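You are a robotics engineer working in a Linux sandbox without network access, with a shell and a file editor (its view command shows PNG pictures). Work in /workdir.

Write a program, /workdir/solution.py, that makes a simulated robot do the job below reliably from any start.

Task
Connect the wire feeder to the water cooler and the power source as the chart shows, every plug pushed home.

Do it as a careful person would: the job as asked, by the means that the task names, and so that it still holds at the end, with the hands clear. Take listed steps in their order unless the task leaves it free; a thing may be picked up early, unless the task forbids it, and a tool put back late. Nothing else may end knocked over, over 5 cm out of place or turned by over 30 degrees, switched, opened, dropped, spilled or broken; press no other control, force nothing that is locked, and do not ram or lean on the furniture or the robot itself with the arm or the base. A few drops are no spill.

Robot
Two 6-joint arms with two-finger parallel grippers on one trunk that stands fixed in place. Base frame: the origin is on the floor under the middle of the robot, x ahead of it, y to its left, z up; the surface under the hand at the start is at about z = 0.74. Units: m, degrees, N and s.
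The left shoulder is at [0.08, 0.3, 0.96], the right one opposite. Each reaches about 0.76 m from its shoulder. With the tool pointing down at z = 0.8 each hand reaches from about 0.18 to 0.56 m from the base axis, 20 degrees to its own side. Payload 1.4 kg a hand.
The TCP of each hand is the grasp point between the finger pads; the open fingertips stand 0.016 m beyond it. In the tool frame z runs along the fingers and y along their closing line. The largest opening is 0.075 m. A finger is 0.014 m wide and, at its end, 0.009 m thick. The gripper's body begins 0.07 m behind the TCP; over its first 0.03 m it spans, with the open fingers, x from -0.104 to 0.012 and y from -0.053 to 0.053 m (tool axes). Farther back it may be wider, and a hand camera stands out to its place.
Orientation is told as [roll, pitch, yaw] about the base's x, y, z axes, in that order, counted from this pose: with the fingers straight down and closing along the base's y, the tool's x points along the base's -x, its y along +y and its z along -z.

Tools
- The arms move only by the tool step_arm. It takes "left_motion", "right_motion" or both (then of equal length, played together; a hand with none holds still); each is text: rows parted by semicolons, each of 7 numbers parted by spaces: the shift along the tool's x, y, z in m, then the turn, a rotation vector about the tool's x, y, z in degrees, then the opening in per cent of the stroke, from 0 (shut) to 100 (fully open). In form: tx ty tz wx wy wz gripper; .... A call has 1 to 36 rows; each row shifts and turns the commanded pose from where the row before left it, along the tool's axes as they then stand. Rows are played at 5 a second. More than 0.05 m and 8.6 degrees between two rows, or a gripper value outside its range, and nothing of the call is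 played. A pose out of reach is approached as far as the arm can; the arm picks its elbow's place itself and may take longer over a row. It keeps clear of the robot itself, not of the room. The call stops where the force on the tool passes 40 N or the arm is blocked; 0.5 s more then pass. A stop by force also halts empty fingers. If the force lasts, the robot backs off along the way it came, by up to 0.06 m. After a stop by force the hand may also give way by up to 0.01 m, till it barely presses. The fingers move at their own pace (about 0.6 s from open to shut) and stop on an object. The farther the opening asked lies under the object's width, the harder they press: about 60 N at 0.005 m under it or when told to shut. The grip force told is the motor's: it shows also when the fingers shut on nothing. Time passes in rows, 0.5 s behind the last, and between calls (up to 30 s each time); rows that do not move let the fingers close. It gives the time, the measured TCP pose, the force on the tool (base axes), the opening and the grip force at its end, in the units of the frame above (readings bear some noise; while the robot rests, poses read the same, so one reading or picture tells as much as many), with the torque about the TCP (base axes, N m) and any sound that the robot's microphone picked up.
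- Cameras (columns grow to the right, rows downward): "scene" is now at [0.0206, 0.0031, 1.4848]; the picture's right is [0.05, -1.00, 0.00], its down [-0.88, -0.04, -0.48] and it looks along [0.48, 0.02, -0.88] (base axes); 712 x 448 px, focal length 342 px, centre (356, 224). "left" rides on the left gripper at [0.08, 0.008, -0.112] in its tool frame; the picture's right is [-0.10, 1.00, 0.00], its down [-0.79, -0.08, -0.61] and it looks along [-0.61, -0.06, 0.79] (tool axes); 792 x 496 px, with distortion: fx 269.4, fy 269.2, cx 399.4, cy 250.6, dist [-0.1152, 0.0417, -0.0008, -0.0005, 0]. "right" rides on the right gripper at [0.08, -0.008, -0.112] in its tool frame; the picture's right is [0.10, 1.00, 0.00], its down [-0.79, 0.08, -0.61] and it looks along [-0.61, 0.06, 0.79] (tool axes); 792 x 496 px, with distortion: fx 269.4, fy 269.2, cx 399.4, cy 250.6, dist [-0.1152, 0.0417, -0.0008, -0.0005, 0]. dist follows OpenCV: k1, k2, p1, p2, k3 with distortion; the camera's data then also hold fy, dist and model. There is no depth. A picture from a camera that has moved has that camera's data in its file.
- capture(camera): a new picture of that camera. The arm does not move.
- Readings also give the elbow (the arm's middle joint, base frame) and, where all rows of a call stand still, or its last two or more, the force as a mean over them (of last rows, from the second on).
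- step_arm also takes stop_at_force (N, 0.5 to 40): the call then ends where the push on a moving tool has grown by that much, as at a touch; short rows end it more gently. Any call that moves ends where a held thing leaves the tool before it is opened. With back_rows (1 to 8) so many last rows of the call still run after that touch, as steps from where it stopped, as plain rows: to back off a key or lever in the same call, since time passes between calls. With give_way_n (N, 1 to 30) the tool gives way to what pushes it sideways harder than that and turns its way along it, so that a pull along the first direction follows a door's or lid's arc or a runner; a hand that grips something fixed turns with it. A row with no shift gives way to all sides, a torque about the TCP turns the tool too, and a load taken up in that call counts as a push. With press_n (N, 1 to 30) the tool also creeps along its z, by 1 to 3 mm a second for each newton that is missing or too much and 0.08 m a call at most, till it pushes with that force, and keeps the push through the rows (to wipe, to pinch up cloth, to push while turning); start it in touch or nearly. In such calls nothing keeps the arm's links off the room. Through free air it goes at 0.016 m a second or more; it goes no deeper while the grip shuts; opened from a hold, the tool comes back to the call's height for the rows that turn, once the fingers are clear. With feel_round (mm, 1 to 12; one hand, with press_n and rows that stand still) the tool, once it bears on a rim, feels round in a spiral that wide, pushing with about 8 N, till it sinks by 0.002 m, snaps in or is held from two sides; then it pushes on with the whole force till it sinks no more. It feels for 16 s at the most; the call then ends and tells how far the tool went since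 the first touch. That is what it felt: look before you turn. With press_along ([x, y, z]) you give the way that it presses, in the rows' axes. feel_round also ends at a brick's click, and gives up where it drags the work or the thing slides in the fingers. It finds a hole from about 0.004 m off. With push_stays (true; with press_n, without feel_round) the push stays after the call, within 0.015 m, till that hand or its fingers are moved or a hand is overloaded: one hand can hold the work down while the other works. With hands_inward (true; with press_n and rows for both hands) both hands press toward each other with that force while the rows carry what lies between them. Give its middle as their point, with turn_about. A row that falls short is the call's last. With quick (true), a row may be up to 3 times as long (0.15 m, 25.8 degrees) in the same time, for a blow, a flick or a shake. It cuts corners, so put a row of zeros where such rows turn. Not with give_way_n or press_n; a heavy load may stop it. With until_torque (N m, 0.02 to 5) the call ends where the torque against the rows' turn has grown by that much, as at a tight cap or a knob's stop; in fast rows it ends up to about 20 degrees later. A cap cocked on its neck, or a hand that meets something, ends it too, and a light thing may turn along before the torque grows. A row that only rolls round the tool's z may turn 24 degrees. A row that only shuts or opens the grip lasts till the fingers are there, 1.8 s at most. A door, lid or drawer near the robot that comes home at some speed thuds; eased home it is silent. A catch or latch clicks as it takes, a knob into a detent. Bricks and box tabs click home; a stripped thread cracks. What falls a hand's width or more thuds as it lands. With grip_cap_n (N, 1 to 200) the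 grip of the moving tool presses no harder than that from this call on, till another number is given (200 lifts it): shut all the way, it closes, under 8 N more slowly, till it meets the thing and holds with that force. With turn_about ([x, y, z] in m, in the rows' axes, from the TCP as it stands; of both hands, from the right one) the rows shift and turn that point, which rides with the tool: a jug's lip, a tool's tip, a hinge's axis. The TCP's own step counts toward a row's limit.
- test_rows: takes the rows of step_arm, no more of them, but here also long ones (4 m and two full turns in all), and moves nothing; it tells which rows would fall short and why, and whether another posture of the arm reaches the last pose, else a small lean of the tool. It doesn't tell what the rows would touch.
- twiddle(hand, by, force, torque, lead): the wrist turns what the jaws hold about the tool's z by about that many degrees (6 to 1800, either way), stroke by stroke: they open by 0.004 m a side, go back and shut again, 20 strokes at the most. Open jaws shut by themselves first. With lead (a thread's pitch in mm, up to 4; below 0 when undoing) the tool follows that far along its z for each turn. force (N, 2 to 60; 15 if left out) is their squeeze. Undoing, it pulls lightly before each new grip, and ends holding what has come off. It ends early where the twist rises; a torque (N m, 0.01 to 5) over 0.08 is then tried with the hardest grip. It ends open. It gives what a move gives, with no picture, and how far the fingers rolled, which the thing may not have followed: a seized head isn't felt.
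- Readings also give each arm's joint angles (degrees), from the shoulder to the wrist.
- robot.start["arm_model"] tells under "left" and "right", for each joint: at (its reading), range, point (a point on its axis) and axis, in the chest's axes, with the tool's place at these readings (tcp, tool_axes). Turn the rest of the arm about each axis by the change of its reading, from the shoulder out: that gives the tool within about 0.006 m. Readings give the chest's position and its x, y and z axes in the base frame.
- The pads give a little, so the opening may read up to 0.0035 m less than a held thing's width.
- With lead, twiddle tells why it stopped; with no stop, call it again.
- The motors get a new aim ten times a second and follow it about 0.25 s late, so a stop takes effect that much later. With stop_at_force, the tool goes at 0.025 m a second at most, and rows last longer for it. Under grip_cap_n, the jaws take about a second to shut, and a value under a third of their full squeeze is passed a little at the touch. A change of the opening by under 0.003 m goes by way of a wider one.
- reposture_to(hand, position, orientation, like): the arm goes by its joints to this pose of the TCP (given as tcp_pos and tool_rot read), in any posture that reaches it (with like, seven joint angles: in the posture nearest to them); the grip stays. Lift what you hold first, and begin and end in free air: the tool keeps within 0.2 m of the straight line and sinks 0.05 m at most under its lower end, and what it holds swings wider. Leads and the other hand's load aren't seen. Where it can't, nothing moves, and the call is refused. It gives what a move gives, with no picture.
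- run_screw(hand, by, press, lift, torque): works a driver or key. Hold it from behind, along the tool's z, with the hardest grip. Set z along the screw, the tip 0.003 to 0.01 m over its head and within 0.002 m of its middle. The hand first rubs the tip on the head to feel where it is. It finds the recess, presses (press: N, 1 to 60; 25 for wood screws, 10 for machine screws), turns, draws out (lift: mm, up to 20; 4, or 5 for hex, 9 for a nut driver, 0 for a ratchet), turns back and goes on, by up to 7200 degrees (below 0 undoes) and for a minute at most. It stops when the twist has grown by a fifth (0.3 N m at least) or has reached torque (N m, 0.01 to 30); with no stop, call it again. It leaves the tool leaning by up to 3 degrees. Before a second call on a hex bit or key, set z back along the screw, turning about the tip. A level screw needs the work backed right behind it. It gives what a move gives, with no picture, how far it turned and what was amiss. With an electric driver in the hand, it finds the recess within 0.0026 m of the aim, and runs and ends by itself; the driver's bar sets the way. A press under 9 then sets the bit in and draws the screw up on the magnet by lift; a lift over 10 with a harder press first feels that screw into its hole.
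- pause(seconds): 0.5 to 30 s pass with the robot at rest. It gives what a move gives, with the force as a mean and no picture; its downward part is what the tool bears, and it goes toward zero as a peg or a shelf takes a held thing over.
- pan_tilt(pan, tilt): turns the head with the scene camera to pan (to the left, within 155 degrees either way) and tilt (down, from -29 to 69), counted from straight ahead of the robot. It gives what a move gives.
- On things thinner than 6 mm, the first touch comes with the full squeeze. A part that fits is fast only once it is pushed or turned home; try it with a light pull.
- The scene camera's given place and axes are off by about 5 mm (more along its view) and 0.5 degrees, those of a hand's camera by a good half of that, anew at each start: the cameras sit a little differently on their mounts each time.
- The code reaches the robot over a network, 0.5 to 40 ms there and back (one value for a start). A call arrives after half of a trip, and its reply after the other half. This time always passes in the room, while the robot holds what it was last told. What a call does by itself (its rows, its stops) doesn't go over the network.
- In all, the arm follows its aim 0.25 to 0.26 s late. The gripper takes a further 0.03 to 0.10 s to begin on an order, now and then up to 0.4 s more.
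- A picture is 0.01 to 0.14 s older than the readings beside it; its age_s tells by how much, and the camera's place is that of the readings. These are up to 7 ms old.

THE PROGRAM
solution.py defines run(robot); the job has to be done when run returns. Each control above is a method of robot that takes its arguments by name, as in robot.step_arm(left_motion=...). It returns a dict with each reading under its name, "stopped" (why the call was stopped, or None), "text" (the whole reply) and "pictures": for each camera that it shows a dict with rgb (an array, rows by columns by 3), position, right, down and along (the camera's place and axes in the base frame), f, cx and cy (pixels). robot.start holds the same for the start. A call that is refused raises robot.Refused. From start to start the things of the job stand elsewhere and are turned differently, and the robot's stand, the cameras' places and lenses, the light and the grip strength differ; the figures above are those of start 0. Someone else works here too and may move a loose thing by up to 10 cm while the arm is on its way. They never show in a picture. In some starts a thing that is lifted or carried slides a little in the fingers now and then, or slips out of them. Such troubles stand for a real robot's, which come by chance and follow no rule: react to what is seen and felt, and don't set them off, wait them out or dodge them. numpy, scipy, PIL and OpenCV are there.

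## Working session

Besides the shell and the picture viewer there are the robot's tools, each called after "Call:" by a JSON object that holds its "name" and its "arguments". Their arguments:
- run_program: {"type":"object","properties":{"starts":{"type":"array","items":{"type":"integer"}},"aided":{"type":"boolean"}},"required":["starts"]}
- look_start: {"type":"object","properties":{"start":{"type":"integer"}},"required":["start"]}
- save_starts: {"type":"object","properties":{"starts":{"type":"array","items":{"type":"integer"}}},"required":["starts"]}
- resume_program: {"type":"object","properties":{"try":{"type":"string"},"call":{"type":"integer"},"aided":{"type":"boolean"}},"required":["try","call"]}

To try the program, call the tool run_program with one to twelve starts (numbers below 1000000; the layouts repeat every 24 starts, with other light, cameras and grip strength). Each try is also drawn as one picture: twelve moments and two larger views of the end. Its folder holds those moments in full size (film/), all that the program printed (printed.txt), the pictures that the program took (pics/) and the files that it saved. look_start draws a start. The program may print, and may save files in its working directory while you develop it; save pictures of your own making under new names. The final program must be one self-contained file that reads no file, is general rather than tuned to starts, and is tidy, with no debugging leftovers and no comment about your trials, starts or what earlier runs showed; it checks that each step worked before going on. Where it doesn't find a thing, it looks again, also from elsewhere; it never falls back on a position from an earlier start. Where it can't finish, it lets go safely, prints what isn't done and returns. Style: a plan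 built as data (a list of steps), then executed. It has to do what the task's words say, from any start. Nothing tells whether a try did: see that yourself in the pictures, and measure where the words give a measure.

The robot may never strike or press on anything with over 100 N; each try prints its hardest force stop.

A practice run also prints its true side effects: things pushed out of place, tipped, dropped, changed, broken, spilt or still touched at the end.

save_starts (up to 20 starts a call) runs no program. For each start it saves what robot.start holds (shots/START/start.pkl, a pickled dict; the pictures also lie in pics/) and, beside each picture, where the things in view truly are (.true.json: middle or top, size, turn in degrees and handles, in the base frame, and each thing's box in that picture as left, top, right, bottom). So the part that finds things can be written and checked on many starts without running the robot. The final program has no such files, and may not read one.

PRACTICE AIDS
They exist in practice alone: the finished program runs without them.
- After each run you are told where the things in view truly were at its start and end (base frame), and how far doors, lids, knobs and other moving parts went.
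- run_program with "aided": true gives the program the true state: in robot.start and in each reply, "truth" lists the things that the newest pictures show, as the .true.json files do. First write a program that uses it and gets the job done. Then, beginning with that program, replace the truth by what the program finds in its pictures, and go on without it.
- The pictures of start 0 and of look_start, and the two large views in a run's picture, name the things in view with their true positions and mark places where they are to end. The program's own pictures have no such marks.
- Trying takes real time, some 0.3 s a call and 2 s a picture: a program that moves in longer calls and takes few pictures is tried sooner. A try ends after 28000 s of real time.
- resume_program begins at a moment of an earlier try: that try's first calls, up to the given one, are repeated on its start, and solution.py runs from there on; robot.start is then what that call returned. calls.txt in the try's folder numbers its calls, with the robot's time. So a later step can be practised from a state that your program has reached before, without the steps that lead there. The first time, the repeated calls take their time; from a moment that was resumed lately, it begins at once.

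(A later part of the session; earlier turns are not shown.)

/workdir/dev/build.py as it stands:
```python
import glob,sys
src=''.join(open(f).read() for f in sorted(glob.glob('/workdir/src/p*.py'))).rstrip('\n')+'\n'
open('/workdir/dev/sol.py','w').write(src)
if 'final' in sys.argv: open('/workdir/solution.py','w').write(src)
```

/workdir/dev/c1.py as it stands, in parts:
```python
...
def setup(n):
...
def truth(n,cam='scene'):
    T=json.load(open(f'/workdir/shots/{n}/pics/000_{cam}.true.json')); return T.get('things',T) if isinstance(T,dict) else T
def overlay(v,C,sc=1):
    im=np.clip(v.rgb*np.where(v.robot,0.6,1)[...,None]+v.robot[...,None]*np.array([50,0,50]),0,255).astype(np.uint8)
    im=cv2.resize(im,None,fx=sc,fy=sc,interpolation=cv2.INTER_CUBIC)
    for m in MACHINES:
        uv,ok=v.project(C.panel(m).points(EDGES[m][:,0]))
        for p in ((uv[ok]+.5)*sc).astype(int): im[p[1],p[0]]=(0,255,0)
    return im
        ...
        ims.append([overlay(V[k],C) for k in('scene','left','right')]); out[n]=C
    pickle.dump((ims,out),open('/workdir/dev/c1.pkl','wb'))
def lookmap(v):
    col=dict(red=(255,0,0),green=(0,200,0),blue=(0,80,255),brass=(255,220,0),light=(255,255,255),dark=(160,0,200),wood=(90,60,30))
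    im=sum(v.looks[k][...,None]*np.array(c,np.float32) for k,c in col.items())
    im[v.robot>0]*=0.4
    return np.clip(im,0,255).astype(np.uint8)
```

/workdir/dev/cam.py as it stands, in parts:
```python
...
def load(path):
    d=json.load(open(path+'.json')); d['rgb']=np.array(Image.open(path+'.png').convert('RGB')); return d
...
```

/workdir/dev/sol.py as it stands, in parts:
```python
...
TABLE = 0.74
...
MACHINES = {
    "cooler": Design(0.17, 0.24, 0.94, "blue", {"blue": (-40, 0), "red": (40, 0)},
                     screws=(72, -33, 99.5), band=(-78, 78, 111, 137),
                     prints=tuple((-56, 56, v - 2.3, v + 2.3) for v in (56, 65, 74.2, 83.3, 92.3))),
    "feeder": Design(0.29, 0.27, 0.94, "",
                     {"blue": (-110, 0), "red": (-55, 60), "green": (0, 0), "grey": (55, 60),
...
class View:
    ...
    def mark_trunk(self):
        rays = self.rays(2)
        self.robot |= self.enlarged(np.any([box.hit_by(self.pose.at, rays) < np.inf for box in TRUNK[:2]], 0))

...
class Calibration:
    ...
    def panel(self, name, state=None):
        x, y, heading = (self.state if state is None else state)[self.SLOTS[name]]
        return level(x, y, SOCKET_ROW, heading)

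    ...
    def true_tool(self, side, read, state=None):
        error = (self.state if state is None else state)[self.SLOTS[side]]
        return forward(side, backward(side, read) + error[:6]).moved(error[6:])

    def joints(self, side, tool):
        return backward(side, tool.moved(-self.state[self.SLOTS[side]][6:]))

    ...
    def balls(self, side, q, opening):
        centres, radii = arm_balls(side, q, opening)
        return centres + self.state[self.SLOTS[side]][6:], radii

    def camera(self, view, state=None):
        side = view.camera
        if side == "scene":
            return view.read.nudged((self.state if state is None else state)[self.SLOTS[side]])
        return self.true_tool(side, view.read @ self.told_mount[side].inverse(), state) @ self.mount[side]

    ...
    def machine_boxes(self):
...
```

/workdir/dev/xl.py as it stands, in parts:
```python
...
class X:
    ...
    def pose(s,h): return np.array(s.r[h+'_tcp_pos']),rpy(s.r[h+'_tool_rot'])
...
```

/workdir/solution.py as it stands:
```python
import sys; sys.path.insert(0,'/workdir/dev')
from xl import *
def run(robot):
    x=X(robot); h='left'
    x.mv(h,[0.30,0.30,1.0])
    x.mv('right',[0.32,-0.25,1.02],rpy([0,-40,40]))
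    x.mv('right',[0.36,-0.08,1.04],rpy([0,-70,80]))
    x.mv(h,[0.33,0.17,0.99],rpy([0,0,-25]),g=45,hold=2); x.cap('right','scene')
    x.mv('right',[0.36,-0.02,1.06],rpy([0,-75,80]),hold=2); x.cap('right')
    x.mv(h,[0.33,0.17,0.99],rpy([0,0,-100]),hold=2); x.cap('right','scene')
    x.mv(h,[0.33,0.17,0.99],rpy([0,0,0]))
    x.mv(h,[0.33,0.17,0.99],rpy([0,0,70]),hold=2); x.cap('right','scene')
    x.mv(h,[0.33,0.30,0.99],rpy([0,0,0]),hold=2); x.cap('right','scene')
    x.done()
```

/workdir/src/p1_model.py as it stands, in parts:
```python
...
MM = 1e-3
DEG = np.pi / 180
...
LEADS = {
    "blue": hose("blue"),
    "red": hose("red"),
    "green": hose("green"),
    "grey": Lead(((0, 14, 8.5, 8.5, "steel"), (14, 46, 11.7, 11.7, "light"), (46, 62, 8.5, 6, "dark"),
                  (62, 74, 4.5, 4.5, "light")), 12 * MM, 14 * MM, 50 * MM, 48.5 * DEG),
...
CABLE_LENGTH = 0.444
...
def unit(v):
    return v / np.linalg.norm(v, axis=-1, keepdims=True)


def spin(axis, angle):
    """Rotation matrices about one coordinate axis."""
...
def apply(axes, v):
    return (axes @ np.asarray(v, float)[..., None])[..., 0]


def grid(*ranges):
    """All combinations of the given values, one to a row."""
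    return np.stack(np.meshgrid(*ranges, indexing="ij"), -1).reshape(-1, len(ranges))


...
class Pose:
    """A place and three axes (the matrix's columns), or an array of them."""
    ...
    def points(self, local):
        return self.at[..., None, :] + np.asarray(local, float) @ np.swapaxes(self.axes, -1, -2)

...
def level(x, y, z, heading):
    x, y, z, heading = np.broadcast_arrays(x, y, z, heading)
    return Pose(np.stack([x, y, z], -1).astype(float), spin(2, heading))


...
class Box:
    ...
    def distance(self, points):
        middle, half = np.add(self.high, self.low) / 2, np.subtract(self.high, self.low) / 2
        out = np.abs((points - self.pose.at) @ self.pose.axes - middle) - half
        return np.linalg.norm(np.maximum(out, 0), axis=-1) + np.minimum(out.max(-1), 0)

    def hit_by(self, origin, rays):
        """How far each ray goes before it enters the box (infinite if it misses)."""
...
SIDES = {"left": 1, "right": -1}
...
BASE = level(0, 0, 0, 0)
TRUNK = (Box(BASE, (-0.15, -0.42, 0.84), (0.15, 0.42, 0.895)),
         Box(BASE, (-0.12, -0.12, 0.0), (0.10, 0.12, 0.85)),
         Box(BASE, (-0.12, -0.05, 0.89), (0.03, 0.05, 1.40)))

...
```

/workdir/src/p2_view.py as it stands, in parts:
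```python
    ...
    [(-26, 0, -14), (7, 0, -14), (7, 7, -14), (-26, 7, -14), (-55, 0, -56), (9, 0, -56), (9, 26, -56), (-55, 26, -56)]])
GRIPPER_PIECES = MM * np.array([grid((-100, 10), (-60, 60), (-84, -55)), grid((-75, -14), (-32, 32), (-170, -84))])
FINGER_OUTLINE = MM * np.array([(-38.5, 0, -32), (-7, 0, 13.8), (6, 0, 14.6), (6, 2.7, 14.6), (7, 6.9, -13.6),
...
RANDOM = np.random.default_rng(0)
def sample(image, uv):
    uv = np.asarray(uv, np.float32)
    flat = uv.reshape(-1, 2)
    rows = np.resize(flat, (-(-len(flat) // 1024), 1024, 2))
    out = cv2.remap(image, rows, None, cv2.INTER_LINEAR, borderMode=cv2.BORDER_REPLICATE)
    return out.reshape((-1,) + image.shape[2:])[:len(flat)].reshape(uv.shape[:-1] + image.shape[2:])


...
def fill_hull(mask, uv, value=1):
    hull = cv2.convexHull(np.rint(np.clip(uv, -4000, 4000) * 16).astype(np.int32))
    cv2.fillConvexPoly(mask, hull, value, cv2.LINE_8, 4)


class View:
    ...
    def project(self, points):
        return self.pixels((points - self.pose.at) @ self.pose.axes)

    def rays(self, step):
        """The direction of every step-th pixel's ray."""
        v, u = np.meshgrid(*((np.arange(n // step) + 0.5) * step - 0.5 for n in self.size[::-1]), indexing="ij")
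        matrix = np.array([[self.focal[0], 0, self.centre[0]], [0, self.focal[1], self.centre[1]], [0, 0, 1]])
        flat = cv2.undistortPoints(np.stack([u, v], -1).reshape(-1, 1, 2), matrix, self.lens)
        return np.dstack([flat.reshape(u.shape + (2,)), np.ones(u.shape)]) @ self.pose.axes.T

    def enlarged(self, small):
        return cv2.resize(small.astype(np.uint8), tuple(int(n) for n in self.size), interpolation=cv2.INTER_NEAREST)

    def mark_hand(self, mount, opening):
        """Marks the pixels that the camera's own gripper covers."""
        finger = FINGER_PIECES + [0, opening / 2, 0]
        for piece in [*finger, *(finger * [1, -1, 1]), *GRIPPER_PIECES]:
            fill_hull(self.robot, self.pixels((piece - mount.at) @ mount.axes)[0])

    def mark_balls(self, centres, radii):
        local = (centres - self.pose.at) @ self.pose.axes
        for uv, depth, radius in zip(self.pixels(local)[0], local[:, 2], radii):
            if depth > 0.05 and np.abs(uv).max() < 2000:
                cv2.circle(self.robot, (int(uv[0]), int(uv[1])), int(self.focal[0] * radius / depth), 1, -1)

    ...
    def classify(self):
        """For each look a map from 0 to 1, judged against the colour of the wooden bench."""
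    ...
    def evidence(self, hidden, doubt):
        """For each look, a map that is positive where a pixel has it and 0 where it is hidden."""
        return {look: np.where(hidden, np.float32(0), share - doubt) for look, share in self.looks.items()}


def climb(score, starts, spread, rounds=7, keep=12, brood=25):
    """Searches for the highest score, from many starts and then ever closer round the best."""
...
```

View /workdir/dev/g.png

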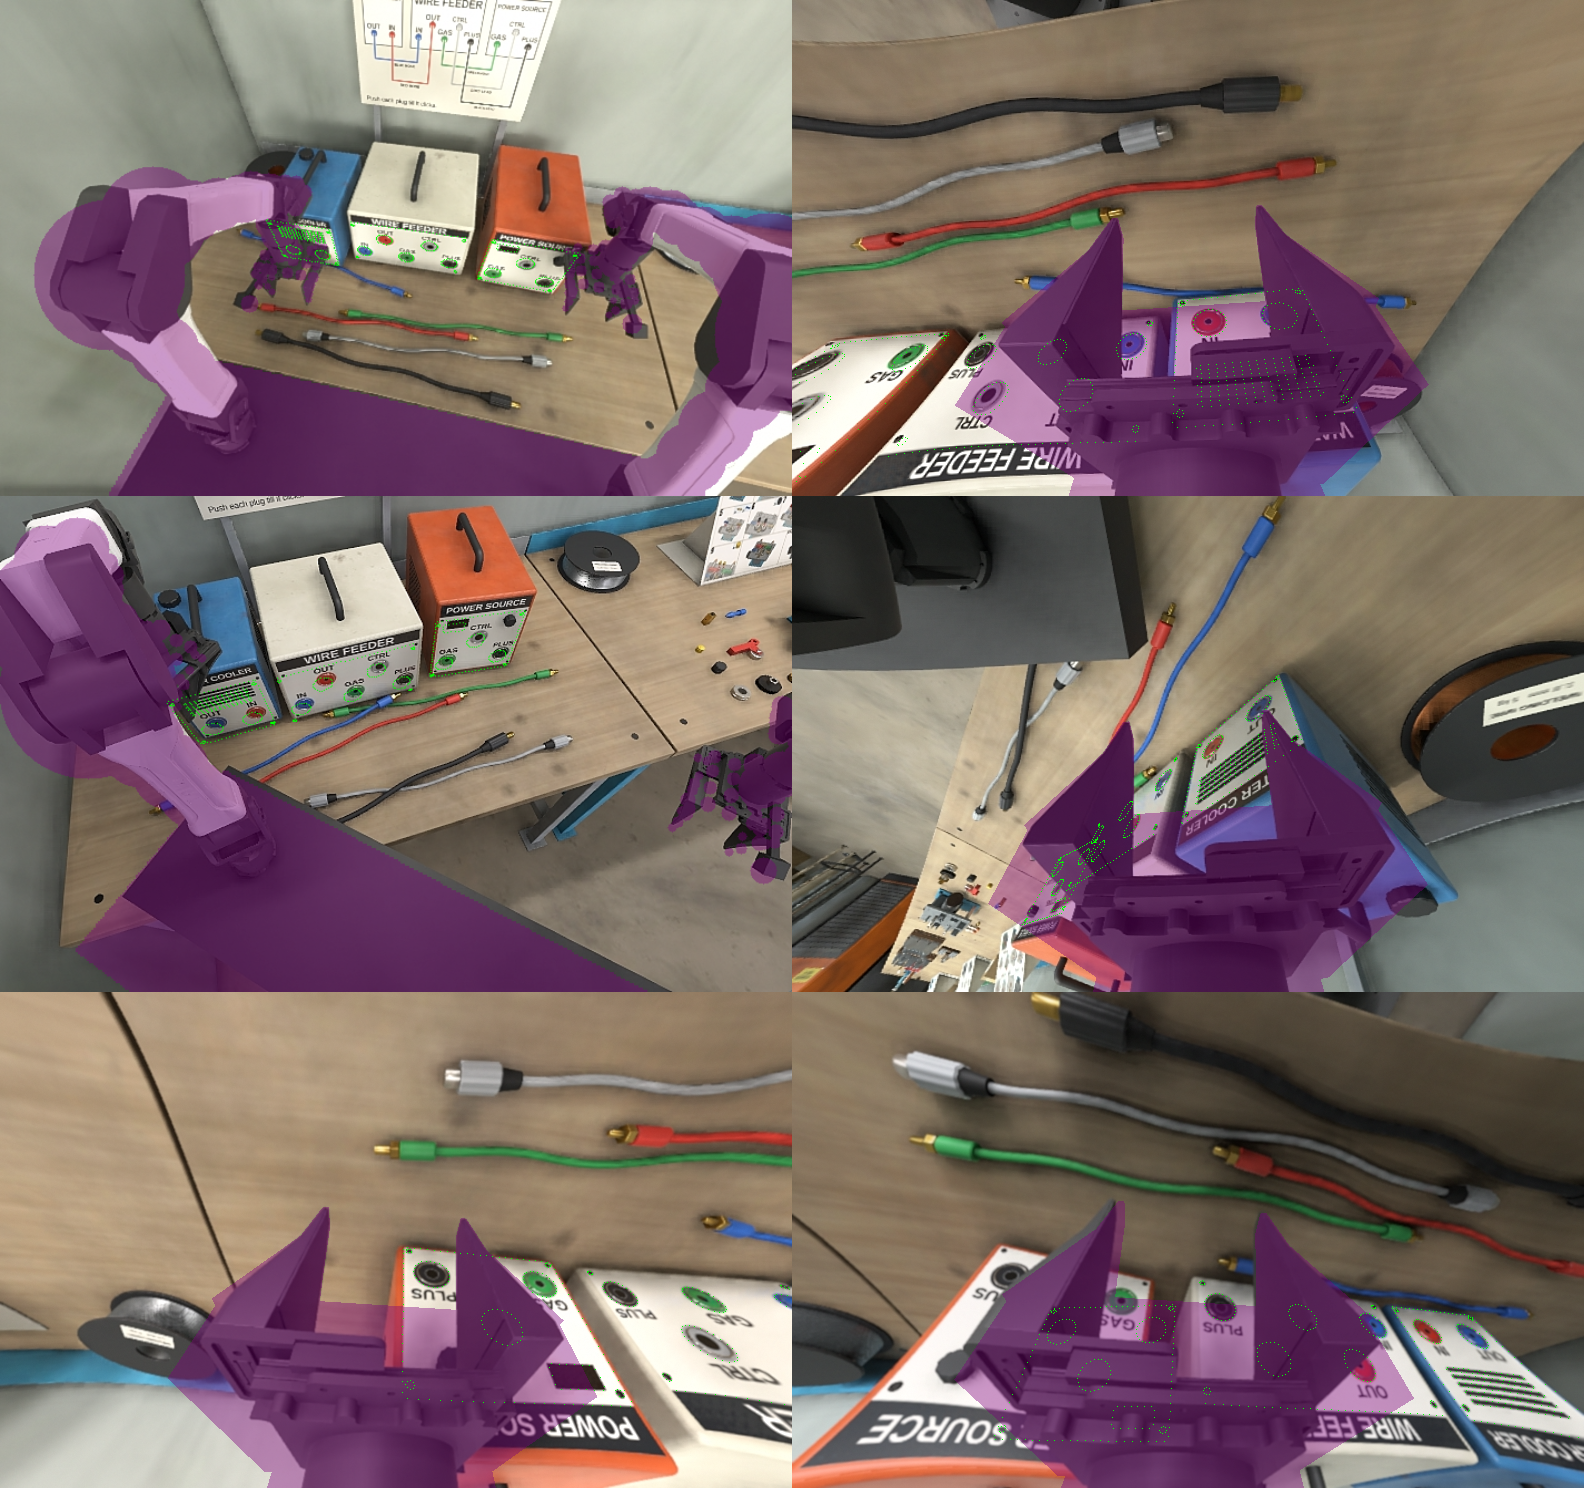

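```bash
cd /workdir && sed -i 's/grid((-100, 10), (-60, 60), (-84, -55))/grid((-60, 8), (-46, 46), (-86, -66))/' src/p2_view.py && python3 dev/build.py && python3 - <<'E'
import sys; sys.path.insert(0,'/workdir/dev')
from c1 import *
ims,out=pickle.load(open('/workdir/dev/c1.pkl','rb'))
s,T,V,C,_,_=setup(12); C=out[12]
for k in V: V[k].pose=C.camera(V[k])
def ray(v,uv): return unit(v.rays(1)[uv[1],uv[0]])
from scipy.optimize import least_squares
o=least_squares(lambda P:np.r_[V['scene'].project(P)[0]-(203,243),V['left'].project(P)[0]-(339,161)],[0.15,0.4,0.89]); print(o.x,o.fun)
d=ray(V['left'],(355,147)); c=V['left'].pose.at; print('bottom',c+d*(o.x[1]-c[1])/d[1],c+d*(o.x[0]-c[0])/d[0])
d=ray(V['scene'],(111,361)); c=V['scene'].pose.at; print('back',c+d*(o.x[2]-c[2])/d[2])
tiles=[]
for n in range(24):
    s,T,V,C,_,_=setup(n); C=out[n]; v=V['scene']; v.pose=C.camera(v)
    P=np.mean([C.panel(m).at for m in MACHINES],0); d=C.panel('cooler').at-C.panel('power').at
    F=level(C.panel('cooler').at[0],C.panel('cooler').at[1],TABLE,C.panel('cooler').heading)
    X,Y=np.meshgrid(np.arange(0.2,-0.45,-0.004),np.arange(0.55,-1.0,-0.004),indexing='ij')
    uv,ok=v.project(F.points(np.stack([X,Y,0*X],-1).reshape(-1,3))); im=(sample(v.rgb,uv)*ok[:,None]).reshape(X.shape+(3,)).astype(np.uint8).copy()
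    for y in(0.3,0.4): im[::3,int((0.55-y)/0.004)]=(255,255,0)
    for x in(0,-0.3): im[int((0.2-x)/0.004),::3]=(255,255,0)
    cv2.putText(im,str(n),(3,12),0,0.45,(255,255,0),1); tiles.append(im)
Image.fromarray(np.vstack([np.hstack(tiles[i:i+4]) for i in range(0,24,4)])).save('/workdir/dev/g.png')
E
```

```text
[0.14899493 0.43772863 0.85819574] [-0.26653859  0.61111507  0.03270916  0.30580299]
bottom [0.14972409 0.43772863 0.80571866] [0.14899493 0.43866784 0.80868062]
back [-0.08935327  0.42904255  0.85819574]
```

View /workdir/dev/g.png

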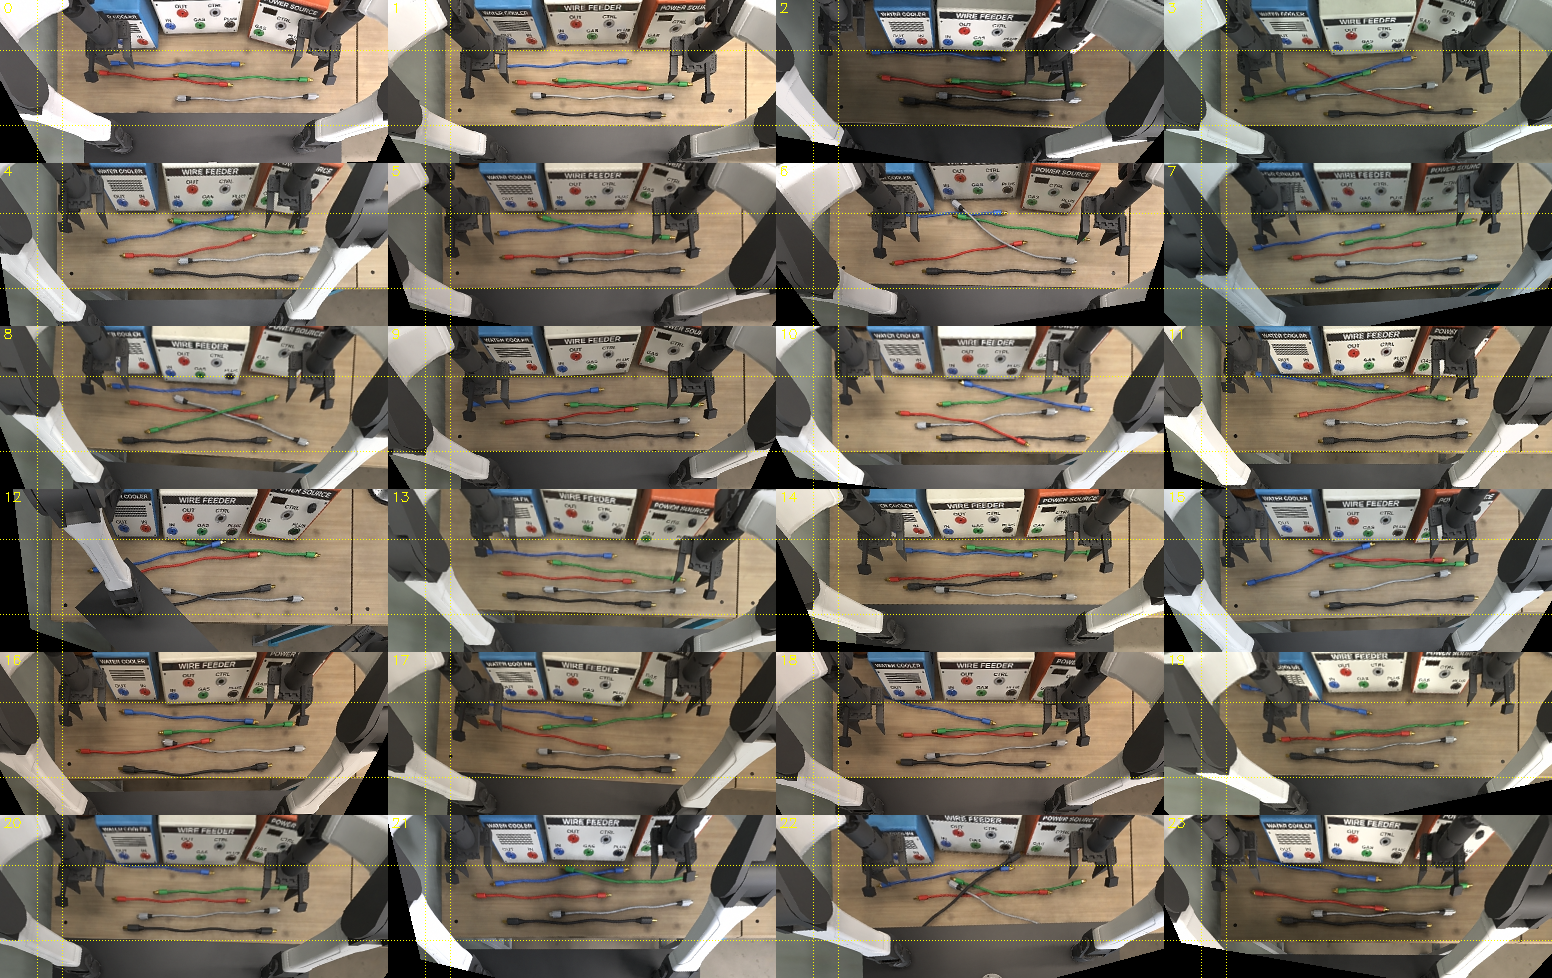

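```bash
cd /workdir && sed -i 's/Box(BASE, (-0.15, -0.42, 0.84), (0.15, 0.42, 0.895))/Box(BASE, (-0.09, -0.437, 0.805), (0.153, 0.437, 0.862))/; s/(0.10, 0.12, 0.85)/(0.10, 0.12, 0.81)/; s/(-0.12, -0.05, 0.89)/(-0.12, -0.05, 0.86)/' src/p1_model.py && python3 dev/build.py && python3 - <<'E'
import sys; sys.path.insert(0,'/workdir/dev')
from c1 import *
ims,out=pickle.load(open('/workdir/dev/c1.pkl','rb'))
g=[]
for n,k in((12,'scene'),(12,'left'),(4,'scene'),(22,'scene')):
    s,T,V,C,_,_=setup(n); C=out[n]; v=V[k]; v.pose=C.camera(v); v.robot[:]=0; v.mark_trunk(); g.append(cv2.resize(overlay(v,C),(712,448))); print(np.round(C.state[9:15]*1e3,1),v.read.at)
Image.fromarray(np.vstack([np.hstack(g[:2]),np.hstack(g[2:])])).save('/workdir/dev/g.png')
E
```

```text
[ -0.9   5.    0.7 -11.8  -4.2 -10.2] [0.0152 0.032  1.4871]
[ -0.9   5.    0.7 -11.8  -4.2 -10.2] [0.0791 0.5476 1.0863]
[  3.1   2.2 -10.2   0.7   7.1   5.9] [ 0.0132 -0.0195  1.4809]
[ 1.2  0.6  1.6 -8.8  0.5 12.3] [0.0212 0.0162 1.4872]
```

View /workdir/dev/g.png

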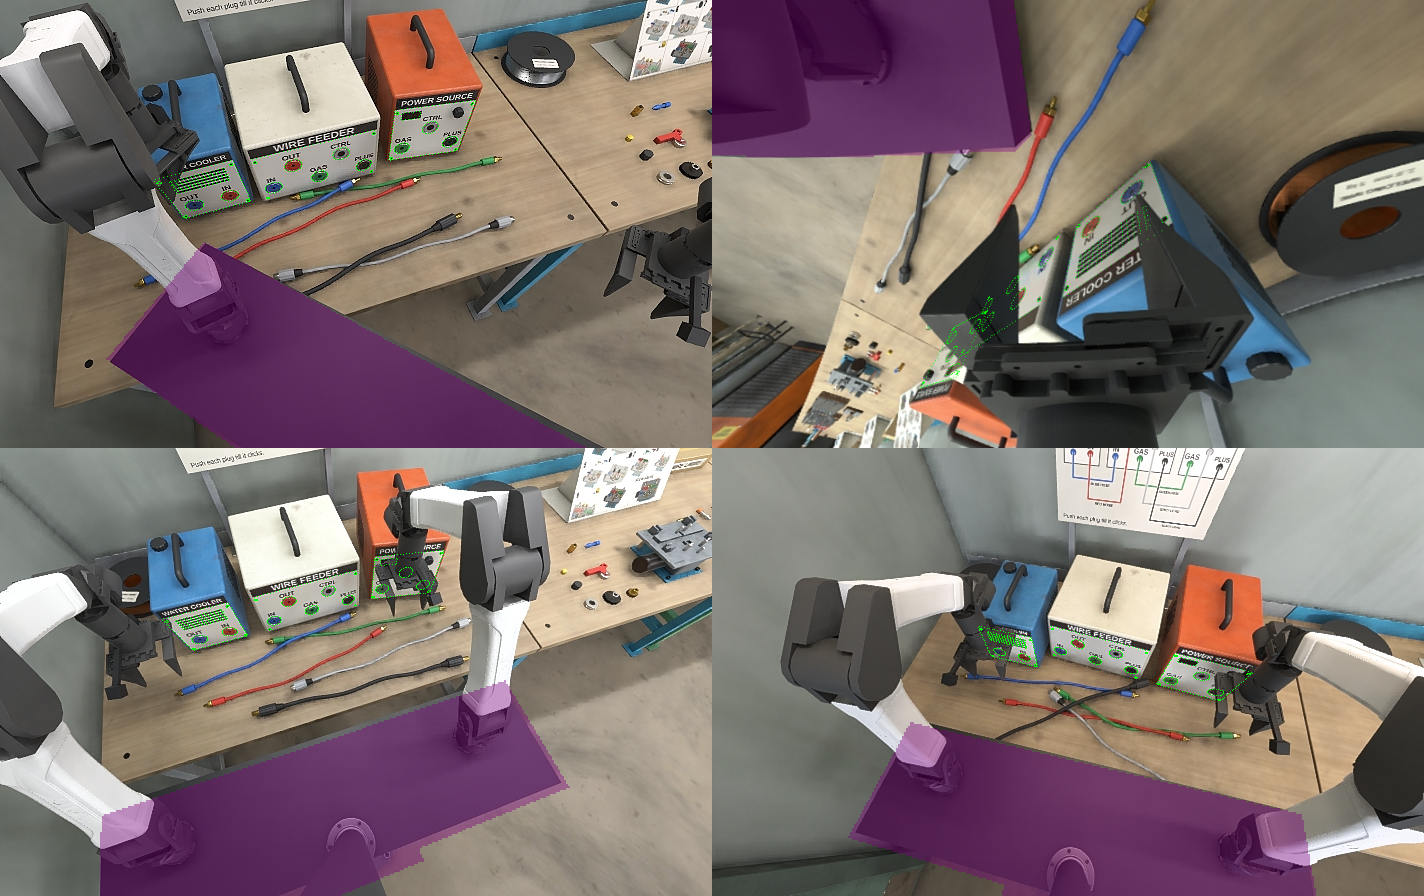

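```bash
cd /workdir && sed -i 's/(0.153, 0.437, 0.862)/(0.16, 0.44, 0.862)/; s/(-0.09, -0.437, 0.805)/(-0.09, -0.44, 0.805)/' src/p1_model.py && cat > src/p4_leads.py <<'E'
# ------------------------------------------------------------------------------ plugs and cables

SPINE_STEP = 0.012


def parts_met(lead, plugs, origin, rays):
    """For each plug pose (at its tip, x ahead) and each ray, the part that it meets first, or -1."""
    start = apply(np.swapaxes(plugs.axes, -1, -2), origin - plugs.at).astype(np.float32)
    ox, oy, oz = start.T[..., None]
    dx, dy, dz = np.moveaxis((np.swapaxes(plugs.axes, -1, -2) @ rays.T).astype(np.float32), 1, 0)
    square = dy * dy + dz * dz
    closest = -(oy * dy + oz * dz) / square
    miss = (oy * dz - oz * dy) ** 2 / square
    nearest, met = np.full(dx.shape, np.inf, np.float32), np.full(dx.shape, -1)
    for index, (front, back, first, last, _) in enumerate(lead.parts):
        half = np.sqrt(np.maximum((((first + last) / 2 * MM) ** 2 - miss) / square, 0))
        a, b = (-front * MM - ox) / dx, (-back * MM - ox) / dx
        enter = np.maximum(closest - half, np.minimum(a, b))
        hit = (enter < np.minimum(closest + half, np.maximum(a, b))) & (enter < nearest)
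        nearest, met = np.where(hit, enter, nearest), np.where(hit, index, met)
    return met


def fit_plug(view, evidence, lead, pose_at, spread, firmness=0.0):
    """Fits a plug's shape, posed by pose_at(x), to the picture. Returns its pose and a match from -1 to 1."""
    guess = pose_at(np.zeros((1, len(spread))))[0]
    room = lead.radius + 2 * spread[1] + 0.002
    uv, _ = view.project(guess.points(grid((-lead.length - 0.016, 0.008), (-room, room), (-room, room))))
    near = np.zeros(view.robot.shape, np.uint8)
    fill_hull(near, uv)
    rows, columns = np.nonzero(near)
    if len(rows) < 20:
        return guess, 0.0
    pick = RANDOM.integers(len(rows), size=2500)
    uv = np.column_stack([columns[pick], rows[pick]]) + RANDOM.uniform(-0.5, 0.5, (len(pick), 2))
    rays = view.rays_at(uv)
    gains = np.array([sample(evidence[part[4]], uv) for part in lead.parts] + [np.zeros(len(uv))])
    area = max(1, (parts_met(lead, guess[None], view.pose.at, rays) >= 0).sum())

    def match(x):
        met = parts_met(lead, pose_at(x), view.pose.at, rays)
        return 2 * gains[met, np.arange(len(uv))].sum(1) / area

    best, _ = climb(lambda x: match(x) - firmness * np.square(x / spread).sum(1), np.zeros(len(spread)), spread,
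                    rounds=8, keep=5, brood=14)
    return pose_at(best[None])[0], float(match(best[None])[0])


def plug_probes(lead):
    """(behind the tip, to the side, toward the camera, weight) of test points on and round a plug, by look."""
    probes = {part[4]: [] for part in lead.parts}
    for front, back, first, last, look in lead.parts:
        radius, body = (first + last) / 2 * MM, first * MM > 0.9 * lead.radius and look == lead.look
        for behind in np.linspace(front + 3, back - 3, 4 if body else 2) * MM:
            probes[look].append((behind, 0, radius, 1 if body else 1.5))
            for way in (-1, 1):
                if body:
                    probes[look].append((behind, way * 0.65 * radius, 0.75 * radius, 1))
                    probes[look].append((behind, way * (radius + 0.004), 0, -0.5))
                elif look == lead.look or front == 0:
                    probes[lead.look].append((behind, way * (radius + 0.005), 0, -0.5))
    probes[lead.look].append((-0.006, 0, 0, -1))
    return {look: np.array(points) for look, points in probes.items()}


@dataclass
class Sighting:
    """One end of a lead: poses along it from the plug's tip backward, and which of them were seen."""
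    plug: Pose
    match: float
    spine: Pose
    behind: np.ndarray
    shown: np.ndarray
    bench: "Bench" = field(repr=False)

    @property
    def seen(self):
        return self.match > 0


class Bench:
    """What one picture shows of the bench top."""

    def __init__(self, view, calibration):
        self.view = view
        rays = view.rays(2)
        reach = (TABLE + 0.015 - view.pose.at[2]) / np.minimum(rays[..., 2], -1e-3)
        cooler = calibration.panel("cooler")
        zone = Box(cooler, (-0.40, -0.98, -0.1), (0.16, 0.34, 0.1))
        hidden = zone.distance(view.pose.at + rays * reach[..., None]) > 0
        for box in calibration.machine_boxes():
            hidden |= box.hit_by(view.pose.at, rays) < reach
        self.hidden = (view.enlarged(hidden) | view.robot) > 0
        self.evidence = view.evidence(self.hidden, 0.5)

    def shows(self, look, points):
        """From -1 to 1: whether these points have that look; 0 where they cannot be seen."""
        uv, inside = self.view.project(points)
        return 2 * sample(self.evidence[look], uv) * inside

    def spots(self, look, height, radius, count):
        """Places on the bench, the thickest patches of that look first."""
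        rows, columns = np.nonzero(self.evidence[look] > 0.1)
        if len(rows) == 0:
            return np.zeros((0, 3))
        pick = RANDOM.permutation(len(rows))[:20000]
        rays = self.view.rays_at(np.column_stack([columns[pick], rows[pick]]))
        points = self.view.pose.at + rays * ((height - self.view.pose.at[2]) / np.minimum(rays[:, 2:], -1e-3))
        points = points[np.unique(np.rint(points / 0.005), axis=0, return_index=True)[1]]
        ring = spin(2, np.arange(8) * np.pi / 4)[..., 0]
        inner, outer = (self.shows(look, points[:, None] + k * radius * ring).mean(1) for k in (0.7, 3))
        return points[np.argsort(0.6 * outer - inner)[:count]]

    def plugs(self, lead, near=None):
        """The plugs of this lead that lie in view, as (pose, match), the best first."""
        height, probes = TABLE + lead.radius, plug_probes(lead)
        middle = np.array([-next(part[0] + part[1] for part in lead.parts if part[4] == lead.look) / 2 * MM, 0, 0])

        def pose_at(x):
            return level(x[:, 0], x[:, 1], height, x[:, 2]) @ Pose(-middle, np.eye(3))

        def score(x):
            plugs = pose_at(x)
            aside = unit(np.cross(plugs.ahead, self.view.pose.at - plugs.at))
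            frames = Pose(plugs.at, np.stack([-plugs.ahead, aside, np.cross(aside, plugs.ahead)], -1))
            return sum(self.shows(look, frames.points(at[:, :3])) @ at[:, 3] for look, at in probes.items())

        spots = self.spots(lead.look, height, lead.radius, 300)
        if near is not None:
            spots = spots[np.linalg.norm(spots - near, axis=1) < 0.17]
        starts = np.array([(x, y, heading) for x, y, _ in spots for heading in np.arange(20) * np.pi / 10])
        marks = score(starts) if len(starts) else np.zeros(0)
        found = []
        while len(found) < 3 and (marks > 0).any():
            close = np.linalg.norm(starts[:, :2] - starts[np.argmax(marks), :2], axis=1) < 0.03
            x, _ = climb(score, starts[close], [0.003, 0.003, 6 * DEG], rounds=5)
            marks[close | (np.linalg.norm(starts[:, :2] - x[:2], axis=1) < 0.03)] = -1
            found.append(fit_plug(self.view, self.evidence, lead, lambda d: pose_at(x + d),
                                  np.array([0.002, 0.002, 3 * DEG]), 0.001))
        return sorted(found, key=lambda plug: -plug[1])

    def trace(self, lead, start, length):
        """Follows a cable along the x of the start pose. Returns poses along it and how well each shows."""
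        height, side = TABLE + lead.cable_radius, lead.cable_radius + 0.004
        paths = np.array([[[start.at[0], start.at[1], start.heading, 0, 0]]])
        marks = np.zeros(1)
        bends = np.arange(-4, 5) * 5 * DEG
        for _ in range(round(length / SPINE_STEP)):
            parent, bend = np.repeat(np.arange(len(paths)), len(bends)), np.tile(bends, len(paths))
            x, y, heading, last_bend, _ = paths[parent, -1].T
            heading = heading + bend
            step = level(x + SPINE_STEP * np.cos(heading), y + SPINE_STEP * np.sin(heading), height, heading)
            shown = self.shows(lead.look, step.points(
                [(-0.006, 0, 0), (0, 0.002, 0), (0, -0.002, 0), (0, side, 0), (0, -side, 0)]))
            shown = np.maximum(shown[:, :3].mean(1) - np.maximum(shown[:, 3:], 0).mean(1), -0.5)
            marks = marks[parent] + shown - 2 * bend ** 2 - 2 * (bend - last_bend) ** 2
            paths = np.concatenate([paths[parent], np.column_stack([step.at[:, :2], heading, bend, shown])[:, None]], 1)
            order = np.argsort(-marks)
            cells = np.rint(paths[order, -1, :3] / [0.003, 0.003, 8 * DEG])
            keep = order[np.sort(np.unique(cells, axis=0, return_index=True)[1])[:120]]
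            paths, marks = paths[keep], marks[keep]
        x, y, heading, _, shown = paths[0, 1:].T
        return level(x, y, height, heading), shown

    def sighting(self, lead, plug, match):
        """A plug in view with the cable behind it."""
        rear = plug @ level(-lead.length, 0, 0, np.pi)
        cable, shown = self.trace(lead, rear, CABLE_LENGTH)
        on_plug = np.arange(lead.pin + 0.014, lead.length - 0.004, 0.008)
        spine = level(*np.vstack([plug.at - on_plug[:, None] * plug.ahead, cable.at]).T,
                      np.r_[np.full(len(on_plug), plug.heading), cable.heading + np.pi])
        behind = np.r_[on_plug, lead.length + SPINE_STEP * np.arange(1, len(shown) + 1)]
        return Sighting(plug, match, spine, behind, np.r_[np.ones(len(on_plug)), shown] > 0.3, self)

    def lost_ends(self, lead):
        """Where a cable in view passes out of sight, each taken as an end with its plug just beyond."""
        spots = self.spots(lead.look, TABLE + lead.cable_radius, lead.cable_radius, 300)
        if len(spots) < 10:
            return []
        index, heading = grid(np.arange(len(spots)), np.arange(18) * np.pi / 18).T
        seeds = level(*spots[index.astype(int)].T, heading)
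        shown = self.shows(lead.look, seeds.points(grid(np.arange(-0.03, 0.031, 0.006), (-0.011, 0, 0.011), [0])))
        seed = seeds[np.argmax(shown.reshape(len(index), -1, 3).mean(1) @ [-0.5, 1, -0.5])]
        ends = []
        for way in (0, np.pi):
            cable, shown = self.trace(lead, seed @ level(0, 0, 0, way), CABLE_LENGTH)
            last = np.argmax(np.cumsum(shown - 0.15))
            end = self.sighting(lead, cable[last] @ level(lead.length + 0.01, 0, 0, 0), 0.0)
            end.shown &= end.behind > lead.length
            if end.shown.sum() > 6:
                ends.append(end)
        return ends

    def clutter(self, points):
        """From 0 to 1: how surely something lies on the bench at these points; a half where unseen."""
        return 0.5 - 0.5 * self.shows("wood", points * [1, 1, 0] + [0, 0, TABLE + 0.004])


E
python3 - <<'E'
s=open('/workdir/src/p2_view.py').read()
a=s.index('    def rays(self, step):'); b=s.index('    def enlarged(')
s=s[:a]+'''    def rays_at(self, uv):
        matrix = np.array([[self.focal[0], 0, self.centre[0]], [0, self.focal[1], self.centre[1]], [0, 0, 1]])
        flat = cv2.undistortPoints(np.asarray(uv, float).reshape(-1, 1, 2), matrix, self.lens).reshape(uv.shape)
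        return np.concatenate([flat, np.ones_like(flat[..., :1])], -1) @ self.pose.axes.T

    def rays(self, step):
        """The direction of every step-th pixel's ray."""
        return self.rays_at(np.dstack(np.meshgrid(*((np.arange(n // step) + 0.5) * step - 0.5 for n in self.size))))

'''+s[b:]
open('/workdir/src/p2_view.py','w').write(s)
E
python3 dev/build.py; cat > dev/c2.py <<'E'
import sys; sys.path.insert(0,'/workdir/dev')
from c1 import *
def tplugs(n,cam,col):
    return [np.array(t['centre']) for t in truth(n,cam) if t['name']==col+' plug']
def draw_plug(im,v,lead,plug,c,sc=1):
    uv,_=v.project(plug.points([(0,0,0),(-lead.length,lead.radius,0),(-lead.length,-lead.radius,0)]))
    cv2.polylines(im,[np.rint((uv+.5)*sc-.5).astype(np.int32)],True,c,1)
if __name__=='__main__':
    _,out=pickle.load(open('/workdir/dev/c1.pkl','rb')); cams=sys.argv[1].split(','); ims={}
    for n in range(24):
        s,T,V,C,_,_=setup(n); C=out[n]
        for k in cams:
            v=V[k]; v.pose=C.camera(v); v.robot[:]=0; v.mark_trunk()
            if k!='scene': v.mark_hand(C.mount[k],0.075)
            for h in SIDES:
                if h!=k: c,r=C.balls(h,C.joints(h,C.true_tool(h,T[h])),0.075); v.mark_balls(c,r+0.008)
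            v.classify(); t=time.time(); B=Bench(v,C); line=f'{n:2d} {k[0]}'; im=overlay(v,C)
            allT=[x for cam in('scene','left','right') for x in truth(n,cam)]
            for col,lead in LEADS.items():
                tp=[np.array(x['centre']) for x in allT if x['name']==col+' plug']; line+=f' |{col[:3]}'
                for p,m in B.plugs(lead):
                    c=p.at-p.ahead*lead.length/2; d=min([np.linalg.norm((c-x)[:2]) for x in tp]+[9])
                    if m>0.25 or d<0.03: line+=f' {m:.2f}'+(f'/{d*1e3:.0f}' if d<0.03 else '/XX')
                    if m>0.25: draw_plug(im,v,lead,p,(255,255,0))
            print(line,round(time.time()-t,1)); ims[n,k]=(im,lookmap(v))
    pickle.dump(ims,open('/workdir/dev/c2.pkl','wb'))
E
python3 dev/c2.py scene
```

```text
 0 s |blu 0.24/5 0.13/4 |red 0.65/6 0.51/9 |gre 0.72/4 0.63/8 |gre 0.58/6 0.52/6 0.45/XX |bla 0.17/2 3.2
 1 s |blu -0.06/27 -0.20/11 |red 0.70/9 0.53/11 |gre 0.71/9 0.67/11 |gre 0.48/12 0.44/9 0.34/XX |bla 0.46/XX 0.43/7 0.41/XX 2.6
 2 s |blu 0.25/3 0.17/3 |red 0.71/4 0.66/4 |gre 0.84/5 0.62/4 0.30/XX |gre 0.65/2 0.64/3 0.55/XX |bla 0.28/5 0.01/2 2.7
 3 s |blu 0.20/6 -0.12/4 |red 0.57/2 0.52/6 |gre 0.62/6 0.30/4 |gre 0.66/5 0.59/3 0.51/XX |bla 0.52/3 0.26/8 0.07/25 2.5
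 4 s |blu 0.12/3 -0.04/3 |red 0.66/3 0.37/5 |gre 0.71/1 |gre 0.54/4 0.54/XX 0.40/3 |bla 0.35/1 0.29/5 2.8
 5 s |blu 0.12/3 -0.11/3 |red 0.65/1 0.64/1 0.55/2 |gre 0.64/2 0.51/2 |gre 0.54/1 0.34/XX 0.29/XX |bla 0.47/3 0.24/4 2.9
 6 s |blu -0.02/3 |red 0.72/2 0.57/4 |gre 0.71/5 |gre 0.69/3 0.51/5 |bla 0.43/2 0.18/6 2.8
 7 s |blu -0.10/2 |red 0.60/5 0.58/5 0.51/5 |gre 0.72/XX 0.54/6 0.48/4 |gre 0.58/XX 0.57/4 0.54/6 |bla 0.59/6 0.39/4 0.34/XX 2.7
 8 s |blu 0.07/12 -0.24/9 |red 0.52/8 0.52/11 |gre 0.59/11 0.46/XX 0.43/5 |gre 0.86/XX 0.58/9 0.55/11 |bla 0.57/12 0.22/5 2.6
 9 s |blu 0.06/4 |red 0.67/3 0.64/2 0.62/2 |gre 0.73/3 |gre 0.56/0 0.55/4 0.50/XX |bla 0.35/3 0.24/3 2.8
10 s |blu -0.08/17 |red 0.65/13 0.64/13 |gre 0.58/13 0.20/14 |gre 0.85/XX 0.57/11 0.47/12 |bla 0.56/XX 0.26/12 0.24/10 2.7
11 s |blu 0.01/15 -0.13/8 |red 0.70/9 0.58/9 |gre 0.66/8 0.49/8 |gre 0.59/9 0.56/6 0.52/XX |bla 0.30/8 0.01/7 3.1
12 s |blu 0.15/14 -0.06/10 |red 0.62/12 0.53/11 |gre 0.88/10 0.65/14 0.49/XX |gre 0.33/11 0.22/6 |bla 0.10/10 2.9
13 s |blu -0.41/1 |red 0.55/4 0.54/3 0.44/1 |gre 0.61/XX 0.51/3 0.43/XX |gre 0.48/XX 0.43/3 0.35/2 |bla 0.25/3 0.24/4 2.6
14 s |blu 0.15/3 0.11/7 |red 0.71/5 0.63/4 |gre 0.74/2 0.22/23 |gre 0.69/6 0.58/3 0.48/XX |bla 0.29/7 0.28/4 2.7
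15 s |blu 0.23/3 0.12/4 |red 0.61/1 0.60/1 |gre 0.70/1 0.39/16 |gre 0.60/XX 0.57/1 0.54/5 |bla 0.51/4 0.18/4 0.06/21 3.0
16 s |blu 0.28/1 0.26/2 0.08/6 |red 0.74/1 0.73/5 |gre 0.70/3 0.38/14 |gre 0.59/9 0.56/XX 0.37/5 |bla 0.33/3 0.26/6 3.3
17 s |blu -0.04/4 |red 0.59/1 0.50/2 |gre 0.61/4 0.60/4 0.59/1 |gre 0.60/3 0.58/1 |bla 0.41/0 0.09/6 2.6
18 s |blu 0.02/2 |red 0.71/4 0.59/5 |gre 0.68/2 0.42/6 |gre 0.56/4 0.55/XX 0.53/5 |bla 0.51/3 0.26/5 2.6
19 s |blu 0.21/6 -0.08/4 |red 0.59/3 0.52/8 |gre 0.74/5 0.56/5 |gre 0.63/2 0.58/5 0.57/XX |bla 0.37/8 0.32/XX 0.21/4 2.7
20 s |blu -0.24/5 |red 0.61/8 0.58/8 0.48/7 |gre 0.44/9 0.18/6 |gre 0.57/8 0.50/7 |bla 0.37/6 0.30/9 2.5
21 s |blu 0.26/5 0.23/6 |red 0.65/3 0.55/4 |gre 0.68/2 |gre 0.80/3 0.72/XX 0.68/4 |bla 0.62/1 0.46/XX 0.08/6 2.9
22 s |blu -0.15/17 -0.16/10 |red 0.53/6 0.47/7 |gre 0.43/8 0.35/8 |gre 0.59/5 0.55/XX 0.52/XX |bla 2.6
23 s |blu 0.05/6 -0.00/18 |red 0.74/4 0.67/2 0.63/3 |gre 0.74/6 0.07/6 |gre 0.63/5 0.62/XX 0.61/3 |bla -0.20/6 3.4
```

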